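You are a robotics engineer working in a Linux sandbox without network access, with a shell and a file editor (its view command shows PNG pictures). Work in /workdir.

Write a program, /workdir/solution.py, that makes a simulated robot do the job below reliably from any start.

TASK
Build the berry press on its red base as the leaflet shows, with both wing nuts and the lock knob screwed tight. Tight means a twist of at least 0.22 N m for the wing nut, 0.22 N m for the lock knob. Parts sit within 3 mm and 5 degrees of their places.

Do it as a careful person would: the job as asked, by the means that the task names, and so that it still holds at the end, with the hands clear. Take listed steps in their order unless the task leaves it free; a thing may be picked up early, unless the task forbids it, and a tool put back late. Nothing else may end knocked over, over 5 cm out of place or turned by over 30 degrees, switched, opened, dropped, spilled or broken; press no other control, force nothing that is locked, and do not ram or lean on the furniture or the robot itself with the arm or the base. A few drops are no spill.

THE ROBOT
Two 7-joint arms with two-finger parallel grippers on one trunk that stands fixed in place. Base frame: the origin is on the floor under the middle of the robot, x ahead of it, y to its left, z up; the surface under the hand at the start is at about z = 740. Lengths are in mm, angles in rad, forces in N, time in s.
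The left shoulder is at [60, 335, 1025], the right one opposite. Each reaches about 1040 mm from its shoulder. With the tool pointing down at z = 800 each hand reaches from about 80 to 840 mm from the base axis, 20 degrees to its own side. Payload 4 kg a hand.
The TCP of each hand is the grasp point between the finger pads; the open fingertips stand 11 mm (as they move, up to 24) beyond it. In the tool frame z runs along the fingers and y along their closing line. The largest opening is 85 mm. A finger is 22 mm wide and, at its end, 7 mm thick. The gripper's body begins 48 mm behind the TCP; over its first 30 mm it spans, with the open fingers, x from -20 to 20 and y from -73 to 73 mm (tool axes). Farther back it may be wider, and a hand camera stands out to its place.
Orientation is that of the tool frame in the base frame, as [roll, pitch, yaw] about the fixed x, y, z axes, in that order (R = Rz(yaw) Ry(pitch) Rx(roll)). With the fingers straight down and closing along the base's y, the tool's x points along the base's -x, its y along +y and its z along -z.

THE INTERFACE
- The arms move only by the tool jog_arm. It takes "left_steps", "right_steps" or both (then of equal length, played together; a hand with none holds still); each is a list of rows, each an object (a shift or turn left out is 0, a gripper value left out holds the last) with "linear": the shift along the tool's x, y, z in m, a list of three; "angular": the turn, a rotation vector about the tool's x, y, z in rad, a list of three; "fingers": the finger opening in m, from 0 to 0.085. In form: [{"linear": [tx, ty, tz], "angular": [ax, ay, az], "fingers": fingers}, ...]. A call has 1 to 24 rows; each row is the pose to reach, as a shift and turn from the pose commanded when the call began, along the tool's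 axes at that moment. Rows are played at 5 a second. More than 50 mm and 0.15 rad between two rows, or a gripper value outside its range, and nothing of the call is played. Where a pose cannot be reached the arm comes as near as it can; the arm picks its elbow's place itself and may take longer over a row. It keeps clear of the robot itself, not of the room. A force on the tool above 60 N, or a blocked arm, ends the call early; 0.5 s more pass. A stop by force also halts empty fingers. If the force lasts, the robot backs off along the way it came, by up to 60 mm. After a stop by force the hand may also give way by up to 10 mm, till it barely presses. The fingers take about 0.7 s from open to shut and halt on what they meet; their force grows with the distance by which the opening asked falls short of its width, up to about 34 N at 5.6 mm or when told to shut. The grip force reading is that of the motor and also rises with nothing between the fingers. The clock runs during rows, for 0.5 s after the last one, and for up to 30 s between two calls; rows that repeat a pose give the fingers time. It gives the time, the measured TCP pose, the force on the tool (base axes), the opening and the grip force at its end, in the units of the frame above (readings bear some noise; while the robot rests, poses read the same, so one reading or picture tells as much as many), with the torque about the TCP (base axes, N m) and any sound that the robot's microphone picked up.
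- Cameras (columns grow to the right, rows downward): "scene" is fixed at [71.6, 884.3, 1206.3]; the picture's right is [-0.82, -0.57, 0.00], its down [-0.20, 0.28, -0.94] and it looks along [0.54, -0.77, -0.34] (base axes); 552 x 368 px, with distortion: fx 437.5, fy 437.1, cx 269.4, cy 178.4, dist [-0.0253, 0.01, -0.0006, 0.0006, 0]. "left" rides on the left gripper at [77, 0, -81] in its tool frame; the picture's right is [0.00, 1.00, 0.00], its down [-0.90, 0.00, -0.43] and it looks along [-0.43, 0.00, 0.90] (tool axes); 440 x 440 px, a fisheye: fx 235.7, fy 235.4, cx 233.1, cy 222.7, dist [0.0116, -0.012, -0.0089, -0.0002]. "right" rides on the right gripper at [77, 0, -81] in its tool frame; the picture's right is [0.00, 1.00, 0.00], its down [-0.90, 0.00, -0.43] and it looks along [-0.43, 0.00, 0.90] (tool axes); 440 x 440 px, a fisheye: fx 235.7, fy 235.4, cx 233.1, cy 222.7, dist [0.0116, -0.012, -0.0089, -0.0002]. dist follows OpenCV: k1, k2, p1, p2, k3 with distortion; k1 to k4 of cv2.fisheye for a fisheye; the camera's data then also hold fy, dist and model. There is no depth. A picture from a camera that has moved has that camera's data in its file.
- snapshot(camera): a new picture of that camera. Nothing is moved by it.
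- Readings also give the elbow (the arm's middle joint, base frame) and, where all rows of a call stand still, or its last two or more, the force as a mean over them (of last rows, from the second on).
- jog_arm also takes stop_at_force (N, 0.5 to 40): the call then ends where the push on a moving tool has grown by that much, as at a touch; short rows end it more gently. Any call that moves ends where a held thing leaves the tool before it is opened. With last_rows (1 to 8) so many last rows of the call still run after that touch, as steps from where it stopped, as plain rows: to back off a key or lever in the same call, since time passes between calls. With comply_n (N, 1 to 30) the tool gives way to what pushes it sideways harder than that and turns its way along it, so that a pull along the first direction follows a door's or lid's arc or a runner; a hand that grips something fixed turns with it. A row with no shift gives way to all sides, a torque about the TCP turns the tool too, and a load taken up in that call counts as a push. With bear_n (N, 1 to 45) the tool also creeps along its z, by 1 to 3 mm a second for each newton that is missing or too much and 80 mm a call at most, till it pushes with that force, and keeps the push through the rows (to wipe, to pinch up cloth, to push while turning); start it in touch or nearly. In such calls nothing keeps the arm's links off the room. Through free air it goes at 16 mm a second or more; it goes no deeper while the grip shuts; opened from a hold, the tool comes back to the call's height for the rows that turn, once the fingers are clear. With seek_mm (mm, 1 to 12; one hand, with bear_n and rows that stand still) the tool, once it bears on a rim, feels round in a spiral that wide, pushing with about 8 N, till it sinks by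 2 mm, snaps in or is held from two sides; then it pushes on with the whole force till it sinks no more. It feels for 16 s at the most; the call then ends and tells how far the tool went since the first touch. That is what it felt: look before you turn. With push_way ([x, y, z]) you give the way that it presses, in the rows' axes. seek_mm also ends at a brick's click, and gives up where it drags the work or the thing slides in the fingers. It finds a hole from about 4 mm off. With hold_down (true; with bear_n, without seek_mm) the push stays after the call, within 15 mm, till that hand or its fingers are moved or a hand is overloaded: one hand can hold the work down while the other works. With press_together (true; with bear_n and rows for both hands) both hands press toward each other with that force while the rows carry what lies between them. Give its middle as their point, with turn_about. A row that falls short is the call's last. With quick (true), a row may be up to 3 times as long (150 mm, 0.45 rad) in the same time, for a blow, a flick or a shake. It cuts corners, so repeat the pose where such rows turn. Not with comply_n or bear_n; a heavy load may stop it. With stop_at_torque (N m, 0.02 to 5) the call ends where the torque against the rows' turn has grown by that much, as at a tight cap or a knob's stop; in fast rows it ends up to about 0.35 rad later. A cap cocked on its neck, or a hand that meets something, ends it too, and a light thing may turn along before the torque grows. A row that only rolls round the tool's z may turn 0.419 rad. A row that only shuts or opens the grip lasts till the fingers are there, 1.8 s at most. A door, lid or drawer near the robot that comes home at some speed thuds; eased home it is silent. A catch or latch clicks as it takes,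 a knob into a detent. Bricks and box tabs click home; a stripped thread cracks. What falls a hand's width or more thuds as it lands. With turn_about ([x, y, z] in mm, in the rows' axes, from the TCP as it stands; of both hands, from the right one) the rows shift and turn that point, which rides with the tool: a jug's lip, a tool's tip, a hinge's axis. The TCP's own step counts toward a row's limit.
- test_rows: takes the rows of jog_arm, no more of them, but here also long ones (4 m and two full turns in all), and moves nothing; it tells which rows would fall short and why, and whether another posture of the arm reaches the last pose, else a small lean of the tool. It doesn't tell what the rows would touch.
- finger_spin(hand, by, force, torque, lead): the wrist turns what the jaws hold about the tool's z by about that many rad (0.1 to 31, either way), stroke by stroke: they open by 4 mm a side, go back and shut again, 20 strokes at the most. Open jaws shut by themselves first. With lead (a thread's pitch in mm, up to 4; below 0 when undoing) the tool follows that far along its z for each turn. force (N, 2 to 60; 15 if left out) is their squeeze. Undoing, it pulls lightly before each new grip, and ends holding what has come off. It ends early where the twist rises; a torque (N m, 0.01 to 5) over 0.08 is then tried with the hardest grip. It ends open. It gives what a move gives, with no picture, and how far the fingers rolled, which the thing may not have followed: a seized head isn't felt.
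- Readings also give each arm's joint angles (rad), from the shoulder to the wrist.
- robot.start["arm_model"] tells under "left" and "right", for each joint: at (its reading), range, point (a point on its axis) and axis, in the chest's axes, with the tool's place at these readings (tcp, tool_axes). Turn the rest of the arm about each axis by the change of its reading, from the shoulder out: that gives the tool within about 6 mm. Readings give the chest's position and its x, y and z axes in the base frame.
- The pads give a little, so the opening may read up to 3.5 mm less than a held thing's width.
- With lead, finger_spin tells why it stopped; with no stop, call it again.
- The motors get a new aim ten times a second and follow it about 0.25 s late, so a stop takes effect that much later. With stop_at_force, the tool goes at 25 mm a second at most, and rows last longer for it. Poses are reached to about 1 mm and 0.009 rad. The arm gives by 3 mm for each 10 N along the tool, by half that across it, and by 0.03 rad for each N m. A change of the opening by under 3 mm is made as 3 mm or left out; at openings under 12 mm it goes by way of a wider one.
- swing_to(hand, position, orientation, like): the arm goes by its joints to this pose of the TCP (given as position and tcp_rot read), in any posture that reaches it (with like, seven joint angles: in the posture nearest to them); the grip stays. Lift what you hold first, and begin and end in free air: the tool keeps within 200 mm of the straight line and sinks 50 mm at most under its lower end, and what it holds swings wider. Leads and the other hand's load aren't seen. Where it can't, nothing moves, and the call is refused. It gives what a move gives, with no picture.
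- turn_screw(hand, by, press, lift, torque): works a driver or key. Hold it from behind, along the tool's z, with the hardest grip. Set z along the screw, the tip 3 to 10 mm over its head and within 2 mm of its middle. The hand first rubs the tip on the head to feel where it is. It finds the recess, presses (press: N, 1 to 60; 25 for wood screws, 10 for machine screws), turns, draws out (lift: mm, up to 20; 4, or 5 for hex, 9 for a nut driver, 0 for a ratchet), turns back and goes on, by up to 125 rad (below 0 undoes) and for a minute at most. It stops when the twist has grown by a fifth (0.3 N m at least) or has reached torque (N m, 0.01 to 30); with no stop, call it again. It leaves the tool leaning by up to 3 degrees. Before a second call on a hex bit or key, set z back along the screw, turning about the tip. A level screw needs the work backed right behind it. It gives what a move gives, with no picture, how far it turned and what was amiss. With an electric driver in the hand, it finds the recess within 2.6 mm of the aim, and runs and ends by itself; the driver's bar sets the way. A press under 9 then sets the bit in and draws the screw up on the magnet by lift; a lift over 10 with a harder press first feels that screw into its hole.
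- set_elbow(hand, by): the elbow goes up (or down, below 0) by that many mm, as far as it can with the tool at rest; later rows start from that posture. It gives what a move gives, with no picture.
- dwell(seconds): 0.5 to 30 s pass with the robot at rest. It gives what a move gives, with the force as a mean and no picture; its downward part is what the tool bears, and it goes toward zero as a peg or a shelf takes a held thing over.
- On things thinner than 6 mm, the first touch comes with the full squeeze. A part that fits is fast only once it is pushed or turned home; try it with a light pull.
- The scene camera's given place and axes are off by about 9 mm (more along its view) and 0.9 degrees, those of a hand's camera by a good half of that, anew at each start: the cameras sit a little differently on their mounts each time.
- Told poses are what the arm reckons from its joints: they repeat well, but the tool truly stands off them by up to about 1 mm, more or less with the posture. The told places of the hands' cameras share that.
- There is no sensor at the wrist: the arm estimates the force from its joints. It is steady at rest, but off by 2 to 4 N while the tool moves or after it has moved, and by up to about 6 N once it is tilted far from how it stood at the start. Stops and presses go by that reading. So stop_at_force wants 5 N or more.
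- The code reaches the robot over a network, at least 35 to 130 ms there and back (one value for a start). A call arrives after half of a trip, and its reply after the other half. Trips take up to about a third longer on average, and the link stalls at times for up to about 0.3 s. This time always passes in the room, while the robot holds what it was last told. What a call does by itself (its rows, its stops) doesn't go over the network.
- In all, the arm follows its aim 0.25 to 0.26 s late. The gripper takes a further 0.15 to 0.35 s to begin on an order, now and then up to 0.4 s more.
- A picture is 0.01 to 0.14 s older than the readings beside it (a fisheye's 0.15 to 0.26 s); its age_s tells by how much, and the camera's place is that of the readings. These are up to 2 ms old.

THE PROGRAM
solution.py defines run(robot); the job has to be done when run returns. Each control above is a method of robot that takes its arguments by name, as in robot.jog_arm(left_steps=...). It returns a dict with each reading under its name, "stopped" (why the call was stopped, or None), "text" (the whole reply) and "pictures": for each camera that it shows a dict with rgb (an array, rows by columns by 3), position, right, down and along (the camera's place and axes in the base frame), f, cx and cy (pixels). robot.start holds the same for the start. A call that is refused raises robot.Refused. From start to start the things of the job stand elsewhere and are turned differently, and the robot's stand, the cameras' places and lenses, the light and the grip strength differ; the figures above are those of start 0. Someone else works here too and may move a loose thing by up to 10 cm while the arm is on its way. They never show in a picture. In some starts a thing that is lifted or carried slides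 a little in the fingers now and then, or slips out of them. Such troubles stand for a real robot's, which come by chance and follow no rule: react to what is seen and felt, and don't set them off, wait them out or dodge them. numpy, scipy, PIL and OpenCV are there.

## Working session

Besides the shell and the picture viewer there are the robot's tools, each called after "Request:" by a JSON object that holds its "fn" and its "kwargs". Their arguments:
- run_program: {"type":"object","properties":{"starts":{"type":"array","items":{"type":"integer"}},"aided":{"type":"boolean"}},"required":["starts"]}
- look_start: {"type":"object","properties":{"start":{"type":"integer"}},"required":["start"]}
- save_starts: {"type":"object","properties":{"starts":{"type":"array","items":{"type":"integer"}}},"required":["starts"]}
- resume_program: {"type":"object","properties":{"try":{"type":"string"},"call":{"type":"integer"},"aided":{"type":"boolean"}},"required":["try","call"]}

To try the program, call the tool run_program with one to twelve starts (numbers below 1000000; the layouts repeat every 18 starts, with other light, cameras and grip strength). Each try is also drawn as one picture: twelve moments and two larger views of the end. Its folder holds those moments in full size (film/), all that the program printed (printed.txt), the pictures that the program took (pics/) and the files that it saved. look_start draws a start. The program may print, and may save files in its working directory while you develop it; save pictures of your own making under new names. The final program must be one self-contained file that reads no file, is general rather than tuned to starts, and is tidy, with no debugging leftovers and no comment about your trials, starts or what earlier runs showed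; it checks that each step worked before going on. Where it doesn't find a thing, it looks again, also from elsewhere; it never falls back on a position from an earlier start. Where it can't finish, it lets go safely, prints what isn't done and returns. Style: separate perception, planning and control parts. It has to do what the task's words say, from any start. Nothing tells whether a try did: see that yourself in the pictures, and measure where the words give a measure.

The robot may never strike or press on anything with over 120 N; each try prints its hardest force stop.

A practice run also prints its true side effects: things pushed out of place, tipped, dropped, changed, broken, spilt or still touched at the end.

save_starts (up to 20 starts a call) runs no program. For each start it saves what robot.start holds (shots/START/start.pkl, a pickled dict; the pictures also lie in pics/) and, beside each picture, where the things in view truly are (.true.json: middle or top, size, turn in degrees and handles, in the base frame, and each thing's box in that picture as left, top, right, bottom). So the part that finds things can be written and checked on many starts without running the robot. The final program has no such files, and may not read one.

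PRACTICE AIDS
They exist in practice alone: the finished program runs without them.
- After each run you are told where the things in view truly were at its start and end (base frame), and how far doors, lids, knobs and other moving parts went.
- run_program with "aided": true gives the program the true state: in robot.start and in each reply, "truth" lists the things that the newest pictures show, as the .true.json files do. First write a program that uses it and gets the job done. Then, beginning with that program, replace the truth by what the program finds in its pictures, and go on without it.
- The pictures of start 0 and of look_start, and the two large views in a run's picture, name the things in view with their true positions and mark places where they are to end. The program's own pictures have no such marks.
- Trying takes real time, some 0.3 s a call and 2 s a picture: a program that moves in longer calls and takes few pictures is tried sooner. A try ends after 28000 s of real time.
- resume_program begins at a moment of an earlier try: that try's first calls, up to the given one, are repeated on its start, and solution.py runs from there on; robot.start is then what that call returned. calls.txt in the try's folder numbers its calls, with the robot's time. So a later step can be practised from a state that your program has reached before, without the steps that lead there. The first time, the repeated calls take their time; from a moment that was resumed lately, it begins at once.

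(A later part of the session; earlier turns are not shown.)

```bash
cd /workdir; cat src/e_control.py
```

```text
# ======================================================================================
# Control: the arms, their travel through the room, and looking around
# ======================================================================================

class Mishap(Exception):
    """A step went wrong; it can be tried again."""


class Load:
    """A thing in a hand: its pose in the tool frame, the width that is held and the opening that frees it."""

    def __init__(self, kind, held, width, opening):
        self.kind, self.held, self.width, self.opening = kind, held, width, opening

    @property
    def grasp(self):
        return Grasps([inverse(self.held)], [self.width], [self.opening], [0.0])


class Arm:
    """One arm: its readings, its camera, and what it holds. Moves start from the measured pose."""

    def __init__(self, robot, side):
        self.robot, self.side, self.chain = robot, side, Chain(robot.start, side)
        self.mount, self.gain = CAMERA, np.ones(3)
        self.load, self.parked = None, False
        self.read(robot.start)

    def read(self, reply):
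        def reading(name):
            return np.array(reply[f'{self.side}_{name}'], float)

        self.pose = pose(reading('position'), Rotation.from_euler('xyz', reading('tcp_rot')).as_matrix())
        self.posture, self.width = reading('joint angles'), float(reading('gripper_width'))
        self.force, self.moment = reading('contact_force'), reading('moment')
        self.stopped = reply.get('stopped')

    @property
    def load_points(self):
        if not self.load:
            return np.zeros((0, 3))
        skin = self.load.kind.skin
        return carry(self.load.held, skin[::len(skin) // 200 + 1])

    @property
    def carried(self):
        return Thing(self.load.kind, self.pose @ self.load.held)

    @property
    def holds(self):
        return bool(self.load) and self.width > 0.4 * self.load.width

    def jog(self, moves, fingers=None, **options):
        """One call of rows, given as poses in the tool frame; tells whether it ran to its end."""
        rows = [{'linear': (T[:3, 3] / 1000).tolist(), 'angular': turn_between(np.eye(4), T).tolist()} for T in moves]
        for row in rows if fingers is not None else ():
            row['fingers'] = float(min(fingers, 85)) / 1000
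        try:
            self.read(self.robot.jog_arm(**{f'{self.side}_steps': rows}, **options))
        except self.robot.Refused as refusal:
            raise Mishap(f'the move was refused ({refusal})') from None
        return not self.stopped

    def play(self, path, fingers=None, **options):
        """Jog through the poses; tells whether the hand got to the last one."""
        for part in np.array_split(path, (len(path) + 23) // 24) if len(path) else ():
            if not self.jog(inverse(self.pose) @ part, fingers, **options):
                return False
            if norm((self.pose - part[-1])[:3, 3]) > 6.5:
                return False
        return True

    def go(self, goal, step=STEP, **options):
        return self.play(stepped([self.pose, goal], step, TURN), **options)

    def roll(self, angle, step=ROLL, **options):
        """Turn the hand about its fingers' axis."""
        angles = np.linspace(0, angle, int(abs(angle) / step) + 2)[1:]
        return self.jog([pose(turn=Z * a) for a in angles], **options)

    def grip(self, width):
        for _ in range(3):
            before = self.width
            self.jog([np.eye(4)] * 2, width)
            if abs(self.width - width) < 2 or abs(self.width - before) < 1:
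                break

    def seek(self, radius):
        """Press the load down and feel round for the hole that it belongs in."""
        self.jog([np.eye(4)] * 3, bear_n=8, seek_mm=radius, push_way=(-Z @ self.pose[:3, :3]).tolist())

    def swing(self, goal, posture):
        R = goal[:3, :3]
        angles = [np.arctan2(R[2, 1], R[2, 2]), np.arctan2(-R[2, 0], np.hypot(R[0, 0], R[1, 0])), np.arctan2(R[1, 0], R[0, 0])]
        try:
            self.read(self.robot.swing_to(hand=self.side, position=goal[:3, 3].tolist(), orientation=[float(a) for a in angles],
                                          like=posture.tolist()))
        except self.robot.Refused as refusal:
            raise Mishap(f'the arm cannot swing there ({refusal})') from None
        return not self.stopped

    def rest(self, seconds=0.5):
        self.read(self.robot.dwell(seconds=seconds))

    def picture(self):
        self.rest()
        return self.robot.snapshot(camera=self.side)['pictures'][self.side]

    def view_of(self, picture, tool, width):
        view = View(picture, camera_pose(picture, tool, self.mount), [(round(width), tool)])
        view.gain = self.gain
        return view

    def look(self):
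        return self.view_of(self.picture(), self.pose, self.width)


class Crew:
    """Both arms; one works while the other is parked."""

    def __init__(self, robot):
        self.arms = [Arm(robot, side) for side in SIDES]
        self.room = Room(guess_table(robot.start['pictures'].values()), self.arms)

    def travel(self, arm, goal, posture, onward=(), fingers=None):
        for other in self.arms:
            if other is not arm:
                self.park(other)
        arm.parked = False
        self.follow(arm, goal, posture, onward, fingers)

    def follow(self, arm, goal, posture, onward=(), fingers=None):
        route = self.room.route(arm, goal, posture, onward, round(max(arm.width, fingers or 0)))
        if route is None or not (arm.play(route[0], fingers) and all(arm.swing(*stop) for stop in route[1])):
            if not arm.load or route is None or arm.holds:
                self.room.failures.append(onward[0] if len(onward) else goal)
            raise Mishap('no free route' if route is None else f'halted on the way ({arm.stopped})')
        if fingers is not None and abs(arm.width - fingers) > 2:
            arm.grip(fingers)

    def park(self, arm):
        if not arm.parked:
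            self.follow(arm, *self.room.homes[arm])
            arm.parked = True


class Lookout:
    """Takes the hands' cameras where they are needed and keeps the room's things up to date."""

    STATIONS = [(-190, 450), (60, 450), (60, 225), (-190, 225), (-190, 0), (60, 0),
                (60, -225), (-190, -225), (-190, -430), (60, -430)]

    def __init__(self, crew):
        self.crew, self.room, self.arms = crew, crew.room, crew.arms
        self.fixed = []

    @property
    def missing(self):
        present = [thing.kind for thing in self.room.things] + [arm.load.kind for arm in self.arms if arm.load]
        return {kind: count - present.count(kind) for kind, count in STOCK.items() if count > present.count(kind)}

    def visit(self, way):
        """Go to a vantage and take a picture there; nothing if that fails."""
        if way is None:
            return []
        try:
            self.crew.travel(way.arm, way.tool, way.posture, fingers=85)
        except Mishap:
            return []
        return [(way.arm, way.arm.picture(), way.arm.pose)]

    def tour(self, stations):
        """Pictures from over the stations; each arm takes those that are nearer to it."""
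        eyes = carry(self.room.table.pose, stations)
        nearest = np.argmin([norm(eyes - arm.chain.shoulder) for arm in self.arms], axis=0)
        shots = []
        for k, arm in enumerate(self.arms):
            for eye in eyes[nearest == k]:
                shots += self.visit(self.room.overhead([arm], eye))
        return shots

    def views_of(self, shots):
        views = [arm.view_of(picture, tool, 85) for arm, picture, tool in shots]
        for view in views:
            view.balance(self.room.table.pose)
        return views

    def first_survey(self):
        """Find the cameras' places on the hands, the table, and all that is on it."""
        room = self.room
        room.floor = TABLE_Z + 235
        shots = self.tour([(*station, 365) for station in self.STATIONS])
        for arm in self.arms[::-1]:
            middle = np.clip(carry(inverse(room.table.pose), arm.chain.shoulder + 450 * X)[:2], [-200, -300], [-100, 300])
            for shift in lattice([-50, 50], [0, -110, 110], [380]):
                if sum(shot[0] is arm for shot in shots) < 7:
                    shots += self.visit(room.overhead([arm], carry(room.table.pose, np.r_[middle, 0] + shift)))
            arm.mount = calibrate_mount([picture for owner, picture, _ in shots if owner is arm])
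        room.floor = TABLE_Z
        room.table.fit(self.views_of(shots), [20, 20, 0.01, 1e-4, 1e-4, 0.05], widths=(8, 6, 4, 3, 2, 1))
        views = self.views_of(shots)
        for arm in self.arms:
            arm.gain = np.median([view.gain for view, shot in zip(views, shots) if shot[0] is arm], axis=0)
        room.things = [find_leaflet(views, room.table)]
        self.search_table(views)
        self.search_hiders(set(self.missing) - {REST})
        for bar in [thing for thing in room.things if thing.kind is CROSSBAR and REST in self.missing]:
            room.things.append(Thing(REST, aimed(np.r_[bar.middle[:2], TABLE_Z], Z, bar.pose[:3, 0])))

    def search_table(self, views):
        self.search(views, self.room.table.pose @ pose([-70, 0, 0]), TABLE_HALF + [-45, 25], 3.0)

    def search(self, views, window, half, cell):
        """Check the loose things in a window against new views, then look there for what is missing."""
        room = self.room
        for thing in room.without(*self.fixed):
            if thing.kind in PARTS and (abs(carry(inverse(window), thing.middle)[:2]) < half).all():
                fresh = best_fit(thing.kind, thing.pose, views, room.without(thing))
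                room.things = room.without(thing) + [fresh] * int(fresh.score > 0.42)
        room.things += find_things(views, window, half, cell, self.missing, room.table, room.things)
        for thing in room.without(*self.fixed):
            settle(thing, room.without(thing))

    def around(self, target, distance, count, skip=()):
        """Views of a spot from several sides."""
        shots, eyes = [], []
        for _ in range(count):
            way = self.room.viewpoint(self.arms, target, distance, eyes, skip)
            eyes += [way.eye] if way else []
            shots += self.visit(way)
        return self.views_of(shots)

    def search_near(self, spot):
        spot = np.r_[spot[:2], TABLE_Z]
        views = self.around(spot, 320, 3)
        if views:
            self.search(views, pose(spot), np.array([150, 150]), 2.0)

    def search_everywhere(self, kind):
        """Look for a missing thing: all over the table, then closely round the things that may hide it."""
        self.search_table(self.views_of(self.tour([(x + 30, y - 20, 380) for x, y in self.STATIONS])))
        self.search_hiders({kind})

    def search_hiders(self, kinds):
        for kind in (BASE, RACK, HOOP, CROSSBAR, SLEEVE, PLUNGER):
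            for hider in [thing for thing in self.room.without(*self.fixed) if thing.kind is kind and kinds & set(self.missing)]:
                self.search_near(hider.middle)
```

```bash
cd /workdir; sed -n 1,330p src/d_planning.py
```

```text
# ======================================================================================
# Planning: arm postures, grasps, free room, and routes
# ======================================================================================

SIDES = ('left', 'right')
UPPER_ARM, FOREARM, WRIST_TO_TCP, LONGEST_REACH = 420.8, 314.4, 309.5, 723.0
SWIVELS = np.array([0.0, 0.45, -0.45, 0.9, -0.9])
STEP, TURN, ROLL = 43.0, 0.128, 0.39
STAND_OFF, LIFT, HOVER = 75.0, 60.0, 14.0
TRAVEL_HEIGHTS = (0, 110, 190, 260, 320, 380)


def skew(v):
    return np.cross(np.eye(3), v)


def zyz_angles(R):
    """Both sets of angles that give R as turns about z, y and z."""
    first = np.stack([np.arctan2(R[..., 1, 2], R[..., 0, 2]), np.arccos(np.clip(R[..., 2, 2], -1, 1)),
                      np.arctan2(R[..., 2, 1], -R[..., 2, 0])], -1)
    return first, first * [1, -1, 1] + np.where(first > 0, -np.pi, np.pi) * [1, 0, 1]


class Chain:
    """An arm's kinematics."""

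    def __init__(self, start, side):
        model = start['arm_model'][side]
        chest = pose(start['chest position'], np.array(start['chest axes'], float).T)
        self.told, (self.low, self.high) = np.array(model['at']), np.array(model['range']).T
        self.points, self.axes = carry(chest, model['point']), unit(model['axis']) @ chest[:3, :3].T
        self.tool = chest @ aimed(model['tcp'], model['tool_axes'][2], np.array(model['tool_axes'][0]))
        tool, points, axes = (part[0] for part in self.forward(np.zeros((1, 7))))
        self.shoulder, self.upright_tool = points[1], tool[:3, :3]
        self.signs = np.sign([axis @ (Y if k % 2 else Z) for k, axis in enumerate(axes)])

    def forward(self, postures):
        """Tool poses, and points on the joints' axes with those axes."""
        turn = postures - self.told
        T = np.tile(np.eye(4), (len(postures), 1, 1))
        points, axes = np.zeros((2, len(postures), 7, 3))
        for k, (point, axis) in enumerate(zip(self.points, self.axes)):
            points[:, k], axes[:, k] = T[:, :3, :3] @ point + T[:, :3, 3], T[:, :3, :3] @ axis
            K, angle = skew(axis), turn[:, k, None, None]
            T[:, :3, :3] = T[:, :3, :3] @ (np.eye(3) + np.sin(angle) * K + (1 - np.cos(angle)) * (K @ K))
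            T[:, :3, 3] = points[:, k] - T[:, :3, :3] @ point
        return T @ self.tool, points, axes

    def stretch(self, tools):
        return norm(backed(tools, WRIST_TO_TCP)[..., :3, 3] - self.shoulder)

    def postures(self, tools):
        """For each tool pose, a posture per elbow swivel and wrist side, and its strain (inf: out of reach)."""
        line = (backed(tools, WRIST_TO_TCP)[:, :3, 3] - self.shoulder)[:, None]
        far, u = norm(line), unit(line)
        bend = np.arccos(np.clip((far ** 2 - UPPER_ARM ** 2 - FOREARM ** 2) / (2 * UPPER_ARM * FOREARM), -1, 1))
        lift = np.arctan2(FOREARM * np.sin(bend), UPPER_ARM + FOREARM * np.cos(bend))[..., None]
        up = unit(Z - u * u[..., 2:])
        out = up * np.cos(SWIVELS)[:, None] + np.cross(u, up) * np.sin(SWIVELS)[:, None]
        across = np.cross(out, u)

        def frame(angle):
            return np.stack([u * np.sin(angle) - out * np.cos(angle), across, u * np.cos(angle) + out * np.sin(angle)], -1)

        one, other = zyz_angles(frame(lift))
        shoulder = np.where(abs(one[..., 2:]) < abs(other[..., 2:]), one, other)
        arm = np.concatenate([shoulder, np.broadcast_to(bend[..., None], shoulder.shape[:2] + (1,))], -1)
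        wrists = zyz_angles(frame(lift - bend[..., None]).swapaxes(-1, -2) @ (tools[:, None, :3, :3] @ self.upright_tool.T))
        q = np.concatenate([np.concatenate([arm, wrist], -1) for wrist in wrists], 1) * self.signs
        room = np.minimum(q - self.low, self.high - q)
        strain = (ramp(room, 0.5, 0.1) ** 2).sum(-1) * 0.6 + ramp(far, 670, LONGEST_REACH) ** 2 + np.tile(SWIVELS, 2) ** 2
        return q, np.where((room.min(-1) > 0.1) & (far < LONGEST_REACH), strain + 0.15 * abs(q[..., 4]), np.inf)

    def slack(self, postures):
        """How far the joints stay from their limits."""
        return np.minimum(postures - self.low, self.high - postures).min()

    def elbows(self, postures):
        pan, lean = (postures * self.signs).T[:2]
        return self.shoulder + UPPER_ARM * np.column_stack([np.sin(lean) * np.cos(pan), np.sin(lean) * np.sin(pan), np.cos(lean)])

    def nearer(self, posture, tool, share=1.0):
        """The posture after one least step toward a tool pose, and how far off it was before."""
        T, points, axes = (part[0] for part in self.forward(posture[None]))
        error = np.r_[(tool - T)[:3, 3] / 1000, turn_between(T, tool)]
        J = np.hstack([np.cross(axes, T[:3, 3] - points) / 1000, axes]).T
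        return posture + share * J.T @ np.linalg.solve(J @ J.T + 1e-5 * np.eye(6), error), norm(error)

    def arc(self, vias, start, goal):
        """Postures and tool poses from start to goal when all joints turn evenly from via to via."""
        spent = np.r_[0, np.cumsum(abs(np.diff(vias, axis=0)).max(1) + 1e-6)]
        share = np.linspace(0, 1, int(spent[-1] / 0.06) + 3)
        postures = np.column_stack([np.interp(share * spent[-1], spent, joint) for joint in np.transpose(vias)])
        tools = self.forward(postures)[0]
        tools = shifted(tools, np.outer(1 - share, (start - tools[0])[:3, 3]) + np.outer(share, (goal - tools[-1])[:3, 3]))
        return postures, np.concatenate([[start], tools[1:-1], [goal]])

    def track(self, posture, tools):
        """The postures that the arm takes as it follows tool poses, or None where it would fall short."""
        path = [posture]
        for tool in self.forward(posture[None])[0] @ inverse(tools[0]) @ tools[1:]:
            for share in (0.5, 1, 1):
                posture, error = self.nearer(posture, tool, share)
            if error > 0.01 or self.slack(posture) < 0.04 or posture[3] < 0.25 or abs(posture - path[-1]).max() > 0.6:
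                return None
            path.append(posture)

    def arm_balls(self, postures):
        """Middles of balls that hold the upper arm and the forearm."""
        _, points, _ = self.forward(postures)
        shoulder, elbow, wrist = points[:, 1:2], points[:, 3:4], points[:, 5:6]
        share = np.linspace(0, 1, 6)[:, None]
        return np.concatenate([shoulder + (elbow - shoulder) * share[2:], elbow + (wrist - elbow) * share[1:]], 1)


ARM_RADIUS = 56.0


@functools.lru_cache(maxsize=None)
def gripper_balls(width):
    """Balls (middle, radius) that fill the hand, in the tool frame."""
    y, tip = width / 2, fingertip(width)
    groups = [(lattice([-11, -5.5, 0, 5.5, 11], [y, y + 7], [tip]), 0), (lattice([-11, 11], [y, y + 7], tip - np.arange(4, 25, 4)), 0),
              (lattice([-7.5, -2.5, 2.5, 7.5], [y + 3.5], tip - np.arange(3.5, 36, 6)), 3.5),
              (lattice([-3, 3], [y + 8.5], tip - np.arange(11, 42, 7)), 5)]
    for a, b, half in finger_links(width):
        groups.append(([[x, *spot] for x in (7 - half, half - 7) for spot in np.linspace(a, b, 4)], 8))
    groups += [(np.array(points) * [1, -1, 1], radius) for points, radius in groups]
    groups += [(lattice([0], [-9, 9], [-63]), 15), (lattice([0], [-20, 20], [-80]), 24),
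               (lattice([0], [0], np.arange(-112, -250, -26)), 44), (lattice([0], [0], [-275, -310]), 52),
               (lattice([-40], [0], [-95, -112]), 22), ([[82, 0, -97]], 24), ([[62, 0, -110], [45, 0, -120]], 15),
               (lattice([56], [-25, 0, 25], [-155]), 26)]
    return np.vstack([np.column_stack([points, np.full(len(points), radius)]) for points, radius in groups])


class Grasps:
    """Tool poses in a thing's frame, with the width that is held, the opening round it and a cost."""

    def __init__(self, poses, widths, openings, costs):
        self.poses, self.widths, self.openings, self.costs = map(np.array, (poses, widths, openings, costs))

    def drawn_back(self, by):
        return Grasps(backed(self.poses, by), self.widths, self.openings, self.costs + 0.6 * by)

    def only(self, rows):
        return Grasps(self.poses[rows], self.widths[rows], self.openings[rows], self.costs[rows])


def pinches(kind, spots, closing, ahead, width, tilts, depths, plays=(12,), wanted_area=120, cost=0.0):
    """Grasps that close along an axis on spots of a thing; tilts (degrees) turn the fingers about that axis,
    depths say how far the tips pass the spot, plays how much wider the fingers come."""
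    tip = fingertip(width)
    pad = lattice(np.arange(-9.75, 10, 1.5), [width / 2 - 0.9], tip - np.arange(1.25, 30, 1.5))
    rows = []
    for spot, tilt, depth in itertools.product(spots, np.radians(tilts), depths):
        z = Rotation.from_rotvec(closing * tilt).apply(ahead)
        for side in (1, -1):
            G = aimed(spot + z * (depth - tip), z, np.cross(side * closing, z))
            area = min((kind.shape.gap(carry(G, pad * [1, s, 1]), 0, 1) < 0).sum() * 2.25 for s in (1, -1))
            for play in plays if area > 0.4 * wanted_area else ():
                balls = gripper_balls(width + play)
                points = np.vstack([carry(backed(G, back), balls[:, :3]) for back in (0, 12)])
                if kind.shape.gap(points, np.tile(balls[:, 3], 2), 2).min() > 1.5:
                    rows.append((G, width, width + play, cost + 3 * ramp(area, wanted_area, 0) ** 2 * 2 + ramp(play, 14, 0)))
    return rows


def in_sight(points, width):
    """Which points, given in the tool frame, the hand's camera sees."""
    return (unit(points - CAMERA[:3, 3]) @ CAMERA[:3, 2] > 0.66) & ~gripper_shape(width).hides(points, CAMERA[:3, 3])


@functools.lru_cache(maxsize=None)
def grasps_of(kind):
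    """The grasps on a kind of thing, leaving out those that its symmetry repeats."""
    def upright(rows, tilt_cost):
        return [(G, width, opening, cost + tilt_cost * np.arccos(np.clip(-G[2, 2], -1, 1))) for G, width, opening, cost in rows]

    few, many = [0, -12, 12, -24, 24, -36, 36], [0, 12, 24, 36, 48, 60, 75, 90]
    if kind is STAVE:
        rows = (pinches(kind, [Z * 55], Y, -Z, 36, range(0, 40, 10), (6, 9, 14), (7, 14))
                + pinches(kind, [Z * 46], X, -Z, 12, range(0, 90, 10), (8, 14), (10,), 240)
                + pinches(kind, [Z * 0, Z * 25], X, -Z, 12, (60, 90), (8,), (10,), 240))
        for tilt in (20, 30, 38, 45, 52, 60, 70, 80, 90):
            corner = 11 * heading(np.radians(tilt))
            spots = [X * (corner[0] - 4.2) + Z * (corner[1] + lowest) for lowest in (46, 42, 37, 31, 24, 10, -11)]
            rows += pinches(kind, spots, Y, -Z, 36, [tilt], [0], (7, 14))
        foot = lattice([-6, 6], [-18, 18], [-50, -65, -80])
        rows = [(G, width, opening, cost + 1.5 * (1 - in_sight(carry(inverse(G), foot), width).mean())
                 + 2 * ramp(norm((G @ CAMERA)[:2, 3]), 70, 20)) for G, width, opening, cost in rows]
    elif kind is HOOP:
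        rows = upright(pinches(kind, [X * 62.8 + Z * 21], X, -Z, 19, few, (6, 8), (12,), 12), 1)
    elif kind is SLEEVE:
        rows = upright(pinches(kind, [X * 44.2 + Z * 121], X, -Z, 4.6, few + [-50, 50, -65, 65], (5, 8), (12,), 30), 1)
    elif kind is PLUNGER:
        rows = upright(pinches(kind, [Z * 116], X, -Z, 31, many, (6, 12), (8, 16), 90), 1)
    elif kind is CROSSBAR:
        rows = upright(pinches(kind, [Z * 78], X, -Z, 10, many[:5], (4, 6.5), (16,), 110)
                       + pinches(kind, [Z * 78], Y, -Z, 10, many[:5], (4, 6.5), (16,), 110, cost=0.6)
                       + pinches(kind, [Z * 52], X, -Z, 14, many[3:], (4, 9), (18,), 100, cost=0.8), 1)
    elif kind is NUT:
        rows = upright(pinches(kind, [Z * 20.5], X, -Z, 43.6, (0, 12, 24, 156, 168, 180), (7, 10), (10,), 4), 1)
        for lean in (0, 8, -8, 16, -16, 25, -25, 35):
            spot = Y * (8.5 - 11 * abs(np.sin(np.radians(lean)))) + Z * (20.5 - 5 * np.sign(lean))
            rows += pinches(kind, [spot], X, -Z, 43.6, [90 - lean], [0], (10,), 4, cost=abs(lean) / 5)
    elif kind is HANDLE:
        rolls = [Rotation.from_rotvec(X * roll).apply([Y, -Z]) for roll in (-0.8, 0.8)]
        rows = upright(pinches(kind, [Z * 9.25], Y, -Z, 23, many[:5], (2, 5, 7), (14,), 200)
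                       + pinches(kind, [Z * 9.25], Z, -Y, 18.5, many[:3], (5, 8), (14,), 200), 1)
        rows += [row for y, z in rolls for row in pinches(kind, [X * 27 + Z * 9.25], y, z, 7.6, (0, 20), (3, 5), (8,), 40, cost=2)]
    else:
        rows = upright(pinches(kind, [Z * 19], X, -Z, 29, many + [110, 135, 160, 180], (4, 7), (14,), 50), 1)
        rows = [(G, width, opening, cost + 2 * ramp(unit((G @ CAMERA)[:3, 3])[2], 0.8, 0.9)) for G, width, opening, cost in rows]
    return Grasps(*zip(*rows))


def turns_of(kind):
    """The turns of a thing in itself that leave it as good for a grasp or a seat."""
    return np.array([pose(turn=Z * k * np.pi / 12) for k in range(24)] if kind.round else kind.twins)


class Seat:
    """Where a part goes: `on` what, how high over that thing's origin, how far above this it first
    meets the press (`entry`) and is clear of it all round, and where the hand may let go (the first is best)."""

    def __init__(self, on, height, entry, releases, clear=None):
        self.on, self.height, self.entry, self.releases = on, height, entry, releases
        self.clear = clear or entry + HOVER

    def places(self, seats, costs):
        """The poses in which to let go over these seats, their costs, and the rise from there to the hover."""
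        places = np.concatenate([shifted(seats, Z * release) for release in self.releases])
        return places, np.concatenate([costs + k for k in range(len(self.releases))]), self.clear - self.releases[0]


SEATS = {STAVE: Seat(BASE, 97.5, 23, (13, 15.5), 128), HOOP: Seat(BASE, 136, 19, (7, 10)), SLEEVE: Seat(BASE, 40, 119, (5, 9)),
         PLUNGER: Seat(BASE, 40, 125, (1,)), CROSSBAR: Seat(BASE, 174, 28, (1,)), NUT: Seat(BASE, 213.75, 4.25, (0.5,)),
         HANDLE: Seat(CROSSBAR, 70, 29, (1,)), KNOB: Seat(CROSSBAR, 95.5, 3.5, (0.5,))}
PARTS = list(SEATS)


def seats_of(kind, carrier):
    if kind is STAVE:
        spots = [pose(turn=Z * k * np.pi / 4) @ pose(X * SLOT_RADIUS) for k in range(8)]
    elif kind is NUT:
        spots = [pose(X * x, Z * k * np.pi / 8) for x in (POST_X, -POST_X) for k in range(8)]
    else:
        spots = [np.eye(4)]
    return shifted(carrier.pose @ np.array(spots), Z * SEATS[kind].height)


class Twist:
    """How a nut or knob is turned: the fingers' opening, how far their tips may pass its centre, the hand's possible
    rolls, and half a stroke. A fork turns about the tool's axis and is lifted between strokes; a grip turns about the thread's."""

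    def __init__(self, opening, depths, rolls, window, fork):
        self.opening, self.depths, self.rolls, self.window, self.fork = opening, depths, rolls, window, fork

    def turned(self, tool, centre, angle):
        return turned(tool, angle * (tool[:3, 2] if self.fork else -Z), centre)

    def rehearsal(self, tool, centre):
        """Poses that stand for all that the hand does."""
        there = [self.turned(tool, centre, angle) for angle in np.linspace(-self.window, self.window, 13)]
        back = [backed(T, 36 * self.fork) for T in there]
        return np.array(there[6:] + back[::-1] + there[:7] + [backed(tool, 45)])


TWISTS = {NUT: Twist(25, (7.5, 5, 2.5), np.arange(8) * np.pi / 4, 1.95, True), KNOB: Twist(40, (13, 10), (0, np.pi), 0.9, False)}


class Ways:
    """A table of ways to have a hand at a thing; each column is an array."""

    def __init__(self, **columns):
        self.__dict__.update(columns)

    def __len__(self):
        return len(self.cost)

    def __bool__(self):
        return np.size(self.cost) > 0

    def __getitem__(self, rows):
        return Ways(**{name: column[rows] for name, column in self.__dict__.items()})

    def cheapest_first(self):
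        return self[np.argsort(self.cost)[:np.isfinite(self.cost).sum()]]


class Room:
    """What is known of the room: the table, the things on it, the walls round it, and the arms."""

    def __init__(self, table, arms):
        self.table, self.arms, self.things = table, arms, []
        self.floor, self.failures = TABLE_Z, []
        self.homes = {arm: self.parking(arm.chain) for arm in arms}

    def parking(self, chain):
        """A pose and posture in which an arm waits, as far out to its side as the walls allow."""
        for ahead, out in ((130, 210), (190, 150), (230, 70), (240, 0)):
            home = aimed(chain.shoulder + [ahead, out * np.sign(chain.shoulder[1]), 70], -Z, X)
            if self.hand_gap(home[None], 85, cap=60)[0] > 50:
                break
        return home, chain.postures(home[None])[0][0, 0]

    def without(self, *things):
        return [thing for thing in self.things if thing not in things]

    def gap(self, points, radii, skip=(), cap=8.0):
        """Free room round each of several sets of balls (the last two axes of `points` are one set).
        The table's height is known so well that the room over it counts double."""
        flat = points.reshape(-1, 3)
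        radii = np.broadcast_to(radii, points.shape[:-1]).ravel()
        x, y, _ = carry(inverse(self.table.pose), flat).T
        beside = np.maximum(abs(x) - TABLE_HALF[0], abs(y) - TABLE_HALF[1])
        walls = np.minimum(TABLE_HALF[0] - x, np.minimum(TABLE_HALF[1] + y, TABLE_HALF[1] + 200 - y))
        gaps = np.minimum(np.minimum(np.maximum(2 * (flat[:, 2] - self.floor) - radii, beside), walls) - radii, cap)
        for thing in self.without(*skip):
            gaps = np.minimum(gaps, thing.gap(flat, radii, cap))
        return gaps.reshape(points.shape[:-1]).min(-1)

    def hand_gap(self, tools, widths, skip=(), cap=8.0):
        gaps, widths = np.zeros(len(tools)), np.broadcast_to(widths, len(tools))
        for width in np.unique(widths):
            balls, rows = gripper_balls(width), np.nonzero(widths == width)[0]
            for part in np.array_split(rows, len(rows) // 400 + 1):
```

```bash
cd /workdir; sed -n 330,640p src/d_planning.py
```

```text
            for part in np.array_split(rows, len(rows) // 400 + 1):
                gaps[part] = self.gap(carry(tools[part], balls[:, :3]), balls[:, 3], skip, cap)
        return gaps

    def arm_gap(self, arm, postures, tools, parked=False):
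        """Free room round an arm's links, and between the arm with its hand and the rest of the robot,
        the other arm being where it is, or else parked."""
        other = self.arms[1 - self.arms.index(arm)]
        tool, posture = self.homes[other] if parked else (other.pose, other.posture)
        hand = np.array([[0, 0, -z] for z in (20, 90, 160, 230)] + [[60, 0, -115]])
        mine = arm.chain.arm_balls(postures)
        theirs = np.vstack([other.chain.arm_balls(posture[None])[0], carry(tool, hand),
                            np.linspace(arm.chain.shoulder, other.chain.shoulder, 8)[1:] - Z * 150])
        apart = norm(np.concatenate([mine, carry(tools, hand)], 1)[:, :, None] - theirs).min((1, 2))
        return np.minimum(self.gap(mine, ARM_RADIUS, cap=60), apart - 2 * ARM_RADIUS - 15)

    def reachable(self, arm, tools, detours=()):
        """The easiest posture at each tool pose from which the arm can also go to its detours, and its strain."""
        postures, strains, choice = np.zeros((len(tools), 7)), np.full(len(tools), np.inf), np.zeros(len(tools), int)
        rows = np.nonzero(np.max([arm.chain.stretch(T) for T in (tools, *detours)], axis=0) < LONGEST_REACH)[0]
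        if len(rows):
            q, strain = arm.chain.postures(tools[rows])
            for T in detours:
                there, more = arm.chain.postures(T[rows])
                strain = np.where(abs(there - q).max(-1) < 1.2, np.maximum(strain, more), np.inf)
            fine = np.nonzero(np.isfinite(strain))
            wall = carry(inverse(self.table.pose), arm.chain.elbows(q[fine]))[:, 1] + TABLE_HALF[1]
            strain[fine] += np.where(wall > ARM_RADIUS + 25, ramp(wall, 170, 80), np.inf)
            best = strain.argmin(1)
            postures[rows], strains[rows] = q[np.arange(len(q)), best], strain.min(1)
            choice[rows] = best
        for T in (tools, *detours[:1]):
            rows = np.nonzero(np.isfinite(strains))[0]
            if len(rows):
                there = arm.chain.postures(T[rows])[0][np.arange(len(rows)), choice[rows]]
                gap = self.arm_gap(arm, there, T[rows], parked=True)
                strains[rows] += np.where(gap > 20, ramp(gap, 60, 20), np.inf)
        for failure in self.failures:
            strains += 3 * ramp(norm(tools[:, :3, 3] - failure[:3, 3]), 40, 15) * ramp(norm(norm((tools - failure)[:, :3, :3])), 0.7, 0.2)
        return postures, strains

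    def ways(self, kind, places, costs, grasps, *demands, **more):
        """All free ways to hold a thing at some places, cheapest first."""
        turns = turns_of(kind)
        place, turn, grasp = np.indices((len(places), len(turns), len(grasps.poses))).reshape(3, -1)
        body = (places[:, None] @ turns)[place, turn]
        tool = body @ grasps.poses[grasp]
        low = carry(tool, [[0, 0, -112], [82, 0, -97]])[..., 2] - [44, 24]
        cost = grasps.costs[grasp] / 2 + np.array(costs)[place] + np.arccos(np.clip(-tool[:, 2, 2], -1, 1)) ** 2
        ways = Ways(place=place, grasp=grasp, body=body, tool=tool, cost=cost,
                    width=grasps.widths[grasp], opening=grasps.openings[grasp])
        return self.free(ways[(tool[:, 2, 2] < 0.1) & (low.min(1) > TABLE_Z)], *demands, **more)

    def free(self, ways, rise, arms, skip=(), slide=np.zeros(3), margin=1.0):
        """Those ways that an arm reaches and in which the hand touches nothing, be it open and drawing back,
        or shut, sliding and rising; cheapest first."""
        found = []
        for arm in arms:
            posture, strain = self.reachable(arm, ways.tool, [backed(ways.tool, STAND_OFF), shifted(ways.tool, slide + rise * Z)])
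            found.append(dict(ways.__dict__, arm=np.full(len(ways), arm), posture=posture,
                              cost=ways.cost + strain + 0.3 * arm.parked))
        ways = Ways(**{name: np.concatenate([part[name] for part in found]) for name in found[0]}).cheapest_first()
        moves = [(0, Z * 0), (None, Z * 0), (25, Z * 0), (50, Z * 0), (STAND_OFF, Z * 0), (None, slide + Z * 18), (None, slide + Z * 40)]
        moves += [(None, slide * share) for share in (0.5, 1) if slide.any()]
        for back, shift in moves:
            if len(ways):
                tools = shifted(backed(ways.tool, back or 0), shift)
                gap = self.hand_gap(tools, ways.width if back is None else ways.opening, skip)
                ways.cost = ways.cost + np.where(gap > (2.5 if back else margin), 0.7 * ramp(gap, 6, 1) ** 2, np.inf)
                ways = ways.cheapest_first()
        return ways

    def way_out(self, thing):
        """The shortest level slide (often none) after which a thing can be lifted, or None."""
        skin = carry(thing.pose, thing.kind.skin)
        sunk = min(self.gap(skin[None] + Z * 3, 0.0, [thing])[0], 0)
        slides = [heading(angle) * far for far in (20, 40, 65, 95, 130) for angle in np.arange(16) * np.pi / 8]
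        for slide in [np.zeros(3)] + slides:
            shifts = np.vstack([np.linspace(0, 1, 7)[1:, None] * slide + Z * 3, slide + Z * np.array([[8], [14], [22], [32], [45], [60]])])
            gaps = self.gap(skin + shifts[:, None], 0.0, [thing])
            if gaps.min() > max(sunk, -2) - 1.5 and (not slide.any() or gaps[6:].min() > 3):
                return slide
        return None

    def spots(self, kind, near, lift=0):
        """Free places on the table, with their costs, where a thing can be set down for a new grasp."""
        grid = carry(self.table.pose, lattice(np.arange(-300, 200, 25), np.arange(-500, 501, 25), [0]))
        free = np.min([thing.gap(grid + Z * z, 0.0, 250) for thing in self.things for z in (4, 45)], axis=0)
        edge = carry(inverse(self.table.pose), grid)[:, 0] + TABLE_HALF[0]
        extent = max(norm(kind.corners[:, :2]).max(), 0.7 * kind.radius)
        shoulder = min((arm.chain.shoulder for arm in self.arms), key=lambda shoulder: norm(shoulder - near))
        far = norm((grid - shoulder)[:, :2])
        costs = 2 * ramp(free - extent, 100, 15) + 2 * ramp(far, 540, 740) + 2 * ramp(far, 420, 300) \
            + ramp(edge - extent, 70, 20) + norm(grid - near) / 500
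        costs[(free < extent + 15) | (edge < extent + 20)] = np.inf
        places, prices = [], []
        for _ in range(6):
            spot, cost = grid[costs.argmin()], costs.min()
            costs[norm(grid - spot) < 110] = np.inf
            for rest, yaw in itertools.product(kind.rests, np.arange(1 if kind.round else 12) * np.pi / 6):
                places.append(pose(spot + Z * lift, Z * yaw) @ rest)
                prices.append(cost + 6 * (rest[2, 2] < 0.99))
        return np.array(places), np.array(prices)

    def best_pick(self, thing, places, costs, rise):
        """The best way to take a thing so that it can be put at one of the places, or None."""
        kind, slide, best = thing.kind, self.way_out(thing), None
        for shallower in (0, 2, 4) if slide is not None else ():
            if best and best.cost < min(costs) + 3 + shallower:
                break
            grasps = grasps_of(kind).drawn_back(shallower)
            picks = self.ways(kind, thing.pose[None], [norm(slide) / 20], grasps, LIFT, self.arms, [thing], slide)
            order = list(dict.fromkeys(picks.grasp))
            for batch in (order[first:first + 16] for first in range(0, len(order), 16)):
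                some = picks[np.isin(picks.grasp, batch)]
                if best and best.cost < some.cost[0] + min(costs) + 1:
                    break
                arms = [arm for arm in self.arms if arm in some.arm]
                puts = self.ways(kind, places, costs, grasps.only(batch), rise, arms, [thing], margin=2.5)
                match = (some.grasp[:, None] == np.array(batch)[puts.grasp]) & (some.arm[:, None] == puts.arm)
                some.cost = some.cost + np.where(match, puts.cost, np.inf).min(1, initial=np.inf)
                some = some.cheapest_first()
                if some and (not best or some.cost[0] < best.cost):
                    best = some[0]
                    best.thing, best.slide = thing, slide
        return best

    def awkward(self, kind, T, others):
        """How hard a thing at this pose is to get at: far off, hemmed in, or near the table's edge."""
        skin, middle = carry(T, kind.skin[::4]), carry(T, kind.middle)
        far = min(norm((middle - arm.chain.shoulder)[:2]) for arm in self.arms)
        edge = (TABLE_HALF - abs(carry(inverse(self.table.pose), skin)[:, :2])).min()
        hemmed = sum(ramp(other.gap(skin, 0.0, 90).mean(), 90, 0) * min(other.kind.high[2] / 100, 1) for other in others)
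        return 4 * ramp(far, 600, 900) + 3 * hemmed + 2 * ramp(edge, 70, 10)

    def best_shove(self, thing):
        """The best way to push a thing along the table with the fingertips to where it is easier to take, or None."""
        kind, others, best = thing.kind, self.without(thing), None
        skin = carry(thing.pose, kind.skin) + 3 * Z
        runs, sunk, shoves = np.arange(10, 121, 10), min(self.gap(skin[None], 0.0, [thing])[0], 0), []
        for way in circle(1, 0, 16):
            free = np.cumprod(self.gap(skin + runs[:, None, None] * way, 0.0, [thing]) > sunk - 1.5).sum()
            if free > 2:
                shoves.append(min(((self.awkward(kind, shifted(thing.pose, run * way), others), run, tuple(way)) for run in runs[2:free])))
        now = self.awkward(kind, thing.pose, others)
        for then, run, way in sorted(shoves):
            if then > now + 0.3 or best and best.cost < 3 * then + 1:
                break
            ways = self.free(self.behind(thing, np.array(way)), LIFT, self.arms, [thing], np.array(way) * (run + 10))
            if ways and (not best or ways.cost[0] + 3 * then < best.cost):
                best = ways[0]
                best.cost, best.thing, best.slide = best.cost + 3 * then, thing, np.array(way) * (run + 10)
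        return best

    def behind(self, thing, way):
        """Ways to put the fingertips on the table just behind a thing that is to be pushed."""
        skin, side = carry(thing.pose, thing.kind.skin) - thing.middle, np.cross(Z, way)
        broad = np.ptp(skin @ side)
        opening, rows = 40 if broad > 80 else 14 if broad > 35 else 0, []
        tools = np.array([aimed(Z * 0, out * np.sin(tilt) - Z * np.cos(tilt), out * flip) for out in circle(1, 0, 12)
                          for tilt in (0.01, 0.35, 0.6, 0.85) for flip in (1, -1)])
        balls = gripper_balls(opening)
        tools = backed(tools, fingertip(opening))
        tools = shifted(tools, Z * (TABLE_Z + 2.5 - (carry(tools, balls[:, :3])[..., 2] - balls[:, 3]).min(1))[:, None])
        for offset in (0, 0.3 * broad, -0.3 * broad):
            rear = (skin @ way)[abs(skin @ side - offset) < 10].min(initial=0)
            left = np.ones(len(tools), bool)
            for gap in (13, 19, 26, 34):
                there = shifted(tools, thing.middle * [1, 1, 0] + side * offset + way * (rear - gap))
                points = np.concatenate([carry(backed(there, back), balls[:, :3]) for back in (0, 15)], 1)
                clear = thing.gap(points.reshape(-1, 3), np.tile(balls[:, 3], 2 * len(tools)), 5).reshape(len(tools), -1).min(1) > 3
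                rows += [(T, abs(offset) / 40 + gap / 30 + abs(T[:3, 1] @ way) + 1 + T[2, 2]) for T in there[clear & left]]
                left &= ~clear
        return Ways(tool=np.reshape([T for T, _ in rows], (-1, 4, 4)), cost=np.array([cost for _, cost in rows]),
                    width=np.full(len(rows), opening), opening=np.full(len(rows), opening))

    def best_twist(self, thing, centre, twist):
        """The most upright way to have the fingers round a nut or knob in which the hand can go through its strokes.
        The tool's axis passes through the centre."""
        rows = [(aimed(centre, out * np.sin(tilt) - Z * np.cos(tilt), out) @ pose(Z * (depth - fingertip(twist.opening)), Z * roll),
                 8 * tilt + (twist.depths[0] - depth) / 4)
                for out in circle(1, 0, 16) for tilt in np.radians(np.arange(0, 31, 3)) for roll in twist.rolls for depth in twist.depths]
        tools, costs = map(np.array, zip(*rows))
        widths = np.full(len(rows), twist.opening)
        ways = self.free(Ways(tool=tools, cost=costs, width=widths, opening=widths), 10, self.arms, [thing])
        ways.cost = ways.cost + 0.5 * ways.posture[:, 6] ** 2
        ways = ways.cheapest_first()
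        for way in (ways[k] for k in range(len(ways))):
            path = twist.rehearsal(way.tool, centre)
            if way.arm.chain.stretch(path).max() < LONGEST_REACH - 5 and self.hand_gap(path, twist.opening, [thing]).min() > 2:
                postures = way.arm.chain.track(way.posture, path)
                if postures is not None and way.arm.chain.slack(postures) > 0.25:
                    return way
        return None

    def lack(self, arm, tools, height):
        """How far hand and load are short of a height over the table."""
        low = carry(tools, np.vstack([gripper_balls(85)[::7, :3], arm.load_points]))[..., 2].min(1)
        return np.maximum(TABLE_Z + height - low, 0)

    def hoisted(self, arm, tools, height):
        """The poses raised to a height, and drawn in where that is out of reach."""
        tools = shifted(tools, Z * self.lack(arm, tools, height)[:, None])
        wrist = backed(tools, WRIST_TO_TCP)[:, :3, 3] - arm.chain.shoulder
        over = norm(wrist[:, :2]) - np.sqrt(np.maximum(LONGEST_REACH ** 2 - wrist[:, 2] ** 2, 0))
        return shifted(tools, -unit(wrist * [1, 1, 0]) * np.maximum(over, 0)[:, None])

    def vias(self, arm, posture, height, fold):
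        """Postures from the arm's own to another, between them raised to a height by shoulder and elbow."""
        vias = np.linspace(arm.posture, posture, 4)
        for _ in range(2):
            tools = arm.chain.forward(vias)[0]
            angle = self.lack(arm, tools, height) / norm((tools[:, :3, 3] - arm.chain.shoulder)[:, :2])
            vias = vias + np.outer(angle, [0, -1 - fold, 0, fold, 0, 0, 0])
        return np.vstack([arm.posture, np.clip(vias, arm.chain.low + 0.1, arm.chain.high - 0.1), posture])

    def risk(self, arm, path, width):
        """A price, in rows, for how near hand and load come to anything on a path."""
        tools = stepped([arm.pose, *path], STEP / 2, TURN / 2)
        tools = np.concatenate([[arm.pose], tools])
        gaps, beyond = self.hand_gap(tools, width, cap=30), 0
        if arm.load:
            load = carry(tools, arm.load_points)
            gaps = np.minimum(gaps, self.gap(load, 0.0, cap=30))
            beyond = (abs(carry(inverse(self.table.pose), load.mean(1))[:, :2]) > TABLE_HALF - 30).any(1).sum()
        needed = [min(gaps[end], 4) - 1.5 + 6 * ramp(norm((tools - tools[end])[:, :3, 3]), 30, 130) for end in (0, -1)]
        if (gaps < np.minimum(*needed)).any():
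            return np.inf
        return 6 * (ramp(gaps, 30, 0) ** 2).sum() + beyond

    def arm_is_free(self, arm, postures, tools):
        gaps = self.arm_gap(arm, postures, tools)
        return gaps.min() > min(gaps[0] - 8, 0)

    def follows(self, arm, posture, tools):
        """The postures of the arm along a path, or None where it would fall short or strike something."""
        postures = arm.chain.track(posture, np.array(tools))
        return postures if postures is not None and self.arm_is_free(arm, postures, np.array(tools)) else None

    def route(self, arm, goal, posture, onward, width):
        """A free way to the goal from which the arm can follow the onward poses; None if there is none.
        It is a path to jog or, where that ends in a poor posture, stops (pose, posture) to swing through."""
        chain, onward = arm.chain, stepped([goal, *onward], STEP, TURN) if len(onward) else []
        options, strains = (part[0] for part in chain.postures(goal[None]))
        posture = options[(norm(options - posture) + np.where(np.isfinite(strains), 0, 1)).argmin()]
        for _ in range(4):
            posture = chain.nearer(posture, goal, 0.7)[0]
        arc = chain.arc([arm.posture, posture], arm.pose, goal)[1]
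        lines = [[arm.pose, *self.hoisted(arm, arc, height), goal] for height in TRAVEL_HEIGHTS]
        path, drift = self.best_jog(arm, lines + [[arm.pose, goal]] * int(norm(turn_between(arm.pose, goal)) < 1), posture, onward, width)
        if drift < 170:
            return path, []
        swings = [self.vias(arm, posture, height, fold) for height in TRAVEL_HEIGHTS for fold in (0, 0.7)]
        arcs = [chain.arc(vias, arm.pose, goal) for vias in swings]
        other, drift = self.best_jog(arm, [tools for _, tools in arcs], posture, onward, width)
        if drift < 170:
            return other, []
        if self.follows(arm, posture, [goal, *onward]) is not None:
            prices = [len(tools) + self.risk(arm, tools, width) if self.arm_is_free(arm, postures, tools) else np.inf
                      for postures, tools in arcs]
            if np.isfinite(min(prices)):
                vias = swings[np.argmin(prices)]
                vias = vias[1:-1][(norm(np.diff(vias, axis=0)) > 0.05)[:-1]]
                return [], [*zip(chain.forward(vias)[0], vias), (goal, posture)]
        return next(((path, []) for path in (path, other) if path is not None), None)

    def best_jog(self, arm, lines, posture, onward, width):
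        """The cheapest of the lines that the arm can follow, and how far its elbow ends from where the posture has it."""
        paths = [stepped(line, STEP, TURN) for line in lines]
        prices = [len(path) + self.risk(arm, path, width) for path in paths]
        for k in np.argsort(prices)[:min(np.isfinite(prices).sum(), 3)]:
            postures = self.follows(arm, arm.posture, [arm.pose, *paths[k], *onward])
            if postures is not None:
                there, wanted = arm.chain.elbows(np.array([postures[len(paths[k])], posture]))
                cramped = arm.chain.slack(postures[len(paths[k]):]) < min(arm.chain.slack(posture) - 0.1, 0.15)
                return paths[k], norm(there - wanted) * (len(paths[k]) > 5) + 200 * cramped
        return None, np.inf

    def vantage(self, arms, eyes, aims, costs, width=85):
        """The best way to bring a hand's camera to one of the eyes, looking along its aim; or None."""
        rolls = [heading(k * np.pi / 4 + 0.01) for k in range(8)]
        tools = np.array([aimed(eye, aim, roll) for eye, aim in zip(eyes, aims) for roll in rolls]) @ inverse(CAMERA)
        best = None
        for arm in arms:
            posture, strain = self.reachable(arm, tools)
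            effort = 0.25 * abs(posture - arm.posture)[:, 4:].max(1) + arm.parked
            ways = Ways(tool=tools, posture=posture, eye=np.repeat(eyes, len(rolls), 0), arm=np.full(len(tools), arm),
                        cost=np.repeat(costs, len(rolls)) + strain + effort).cheapest_first()[:60]
            if len(ways):
                ways = ways[self.hand_gap(ways.tool, width, cap=20) > 15]
            if len(ways) and (best is None or ways.cost[0] < best.cost):
                best = ways[0]
        return best

    def overhead(self, arms, eye):
        """A way to look down from the eye, or a little outward if that is out of reach."""
        out = unit((eye - min((arm.chain.shoulder for arm in arms), key=lambda shoulder: norm(shoulder - eye))) * [1, 1, 0])
        slants = np.array([-0.1, 0.05, 0.2, 0.35, 0.5])
        return self.vantage(arms, [eye] * len(slants), out * slants[:, None] - Z, 4 * abs(slants))

    def viewpoint(self, arms, target, distance, used, skip=(), width=85):
        """A way to look at a target from a side that differs from the eyes used so far."""
        sides = np.vstack([circle(np.sin(slant), np.cos(slant), 8, slant) for slant in (0.25, 0.6, 0.95)])
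        eyes = target + distance * sides
        spots = target + circle(12, 3, 6)
        hidden = [np.mean([thing.hides(spots, eye) for thing in self.without(*skip)], axis=1).max() for eye in eyes]
        known = sum(6 * ramp(norm(sides - unit(eye - target)), 0.8, 0.3) for eye in used)
        return self.vantage(arms, eyes, -sides, 8 * np.array(hidden) + known, width)
```

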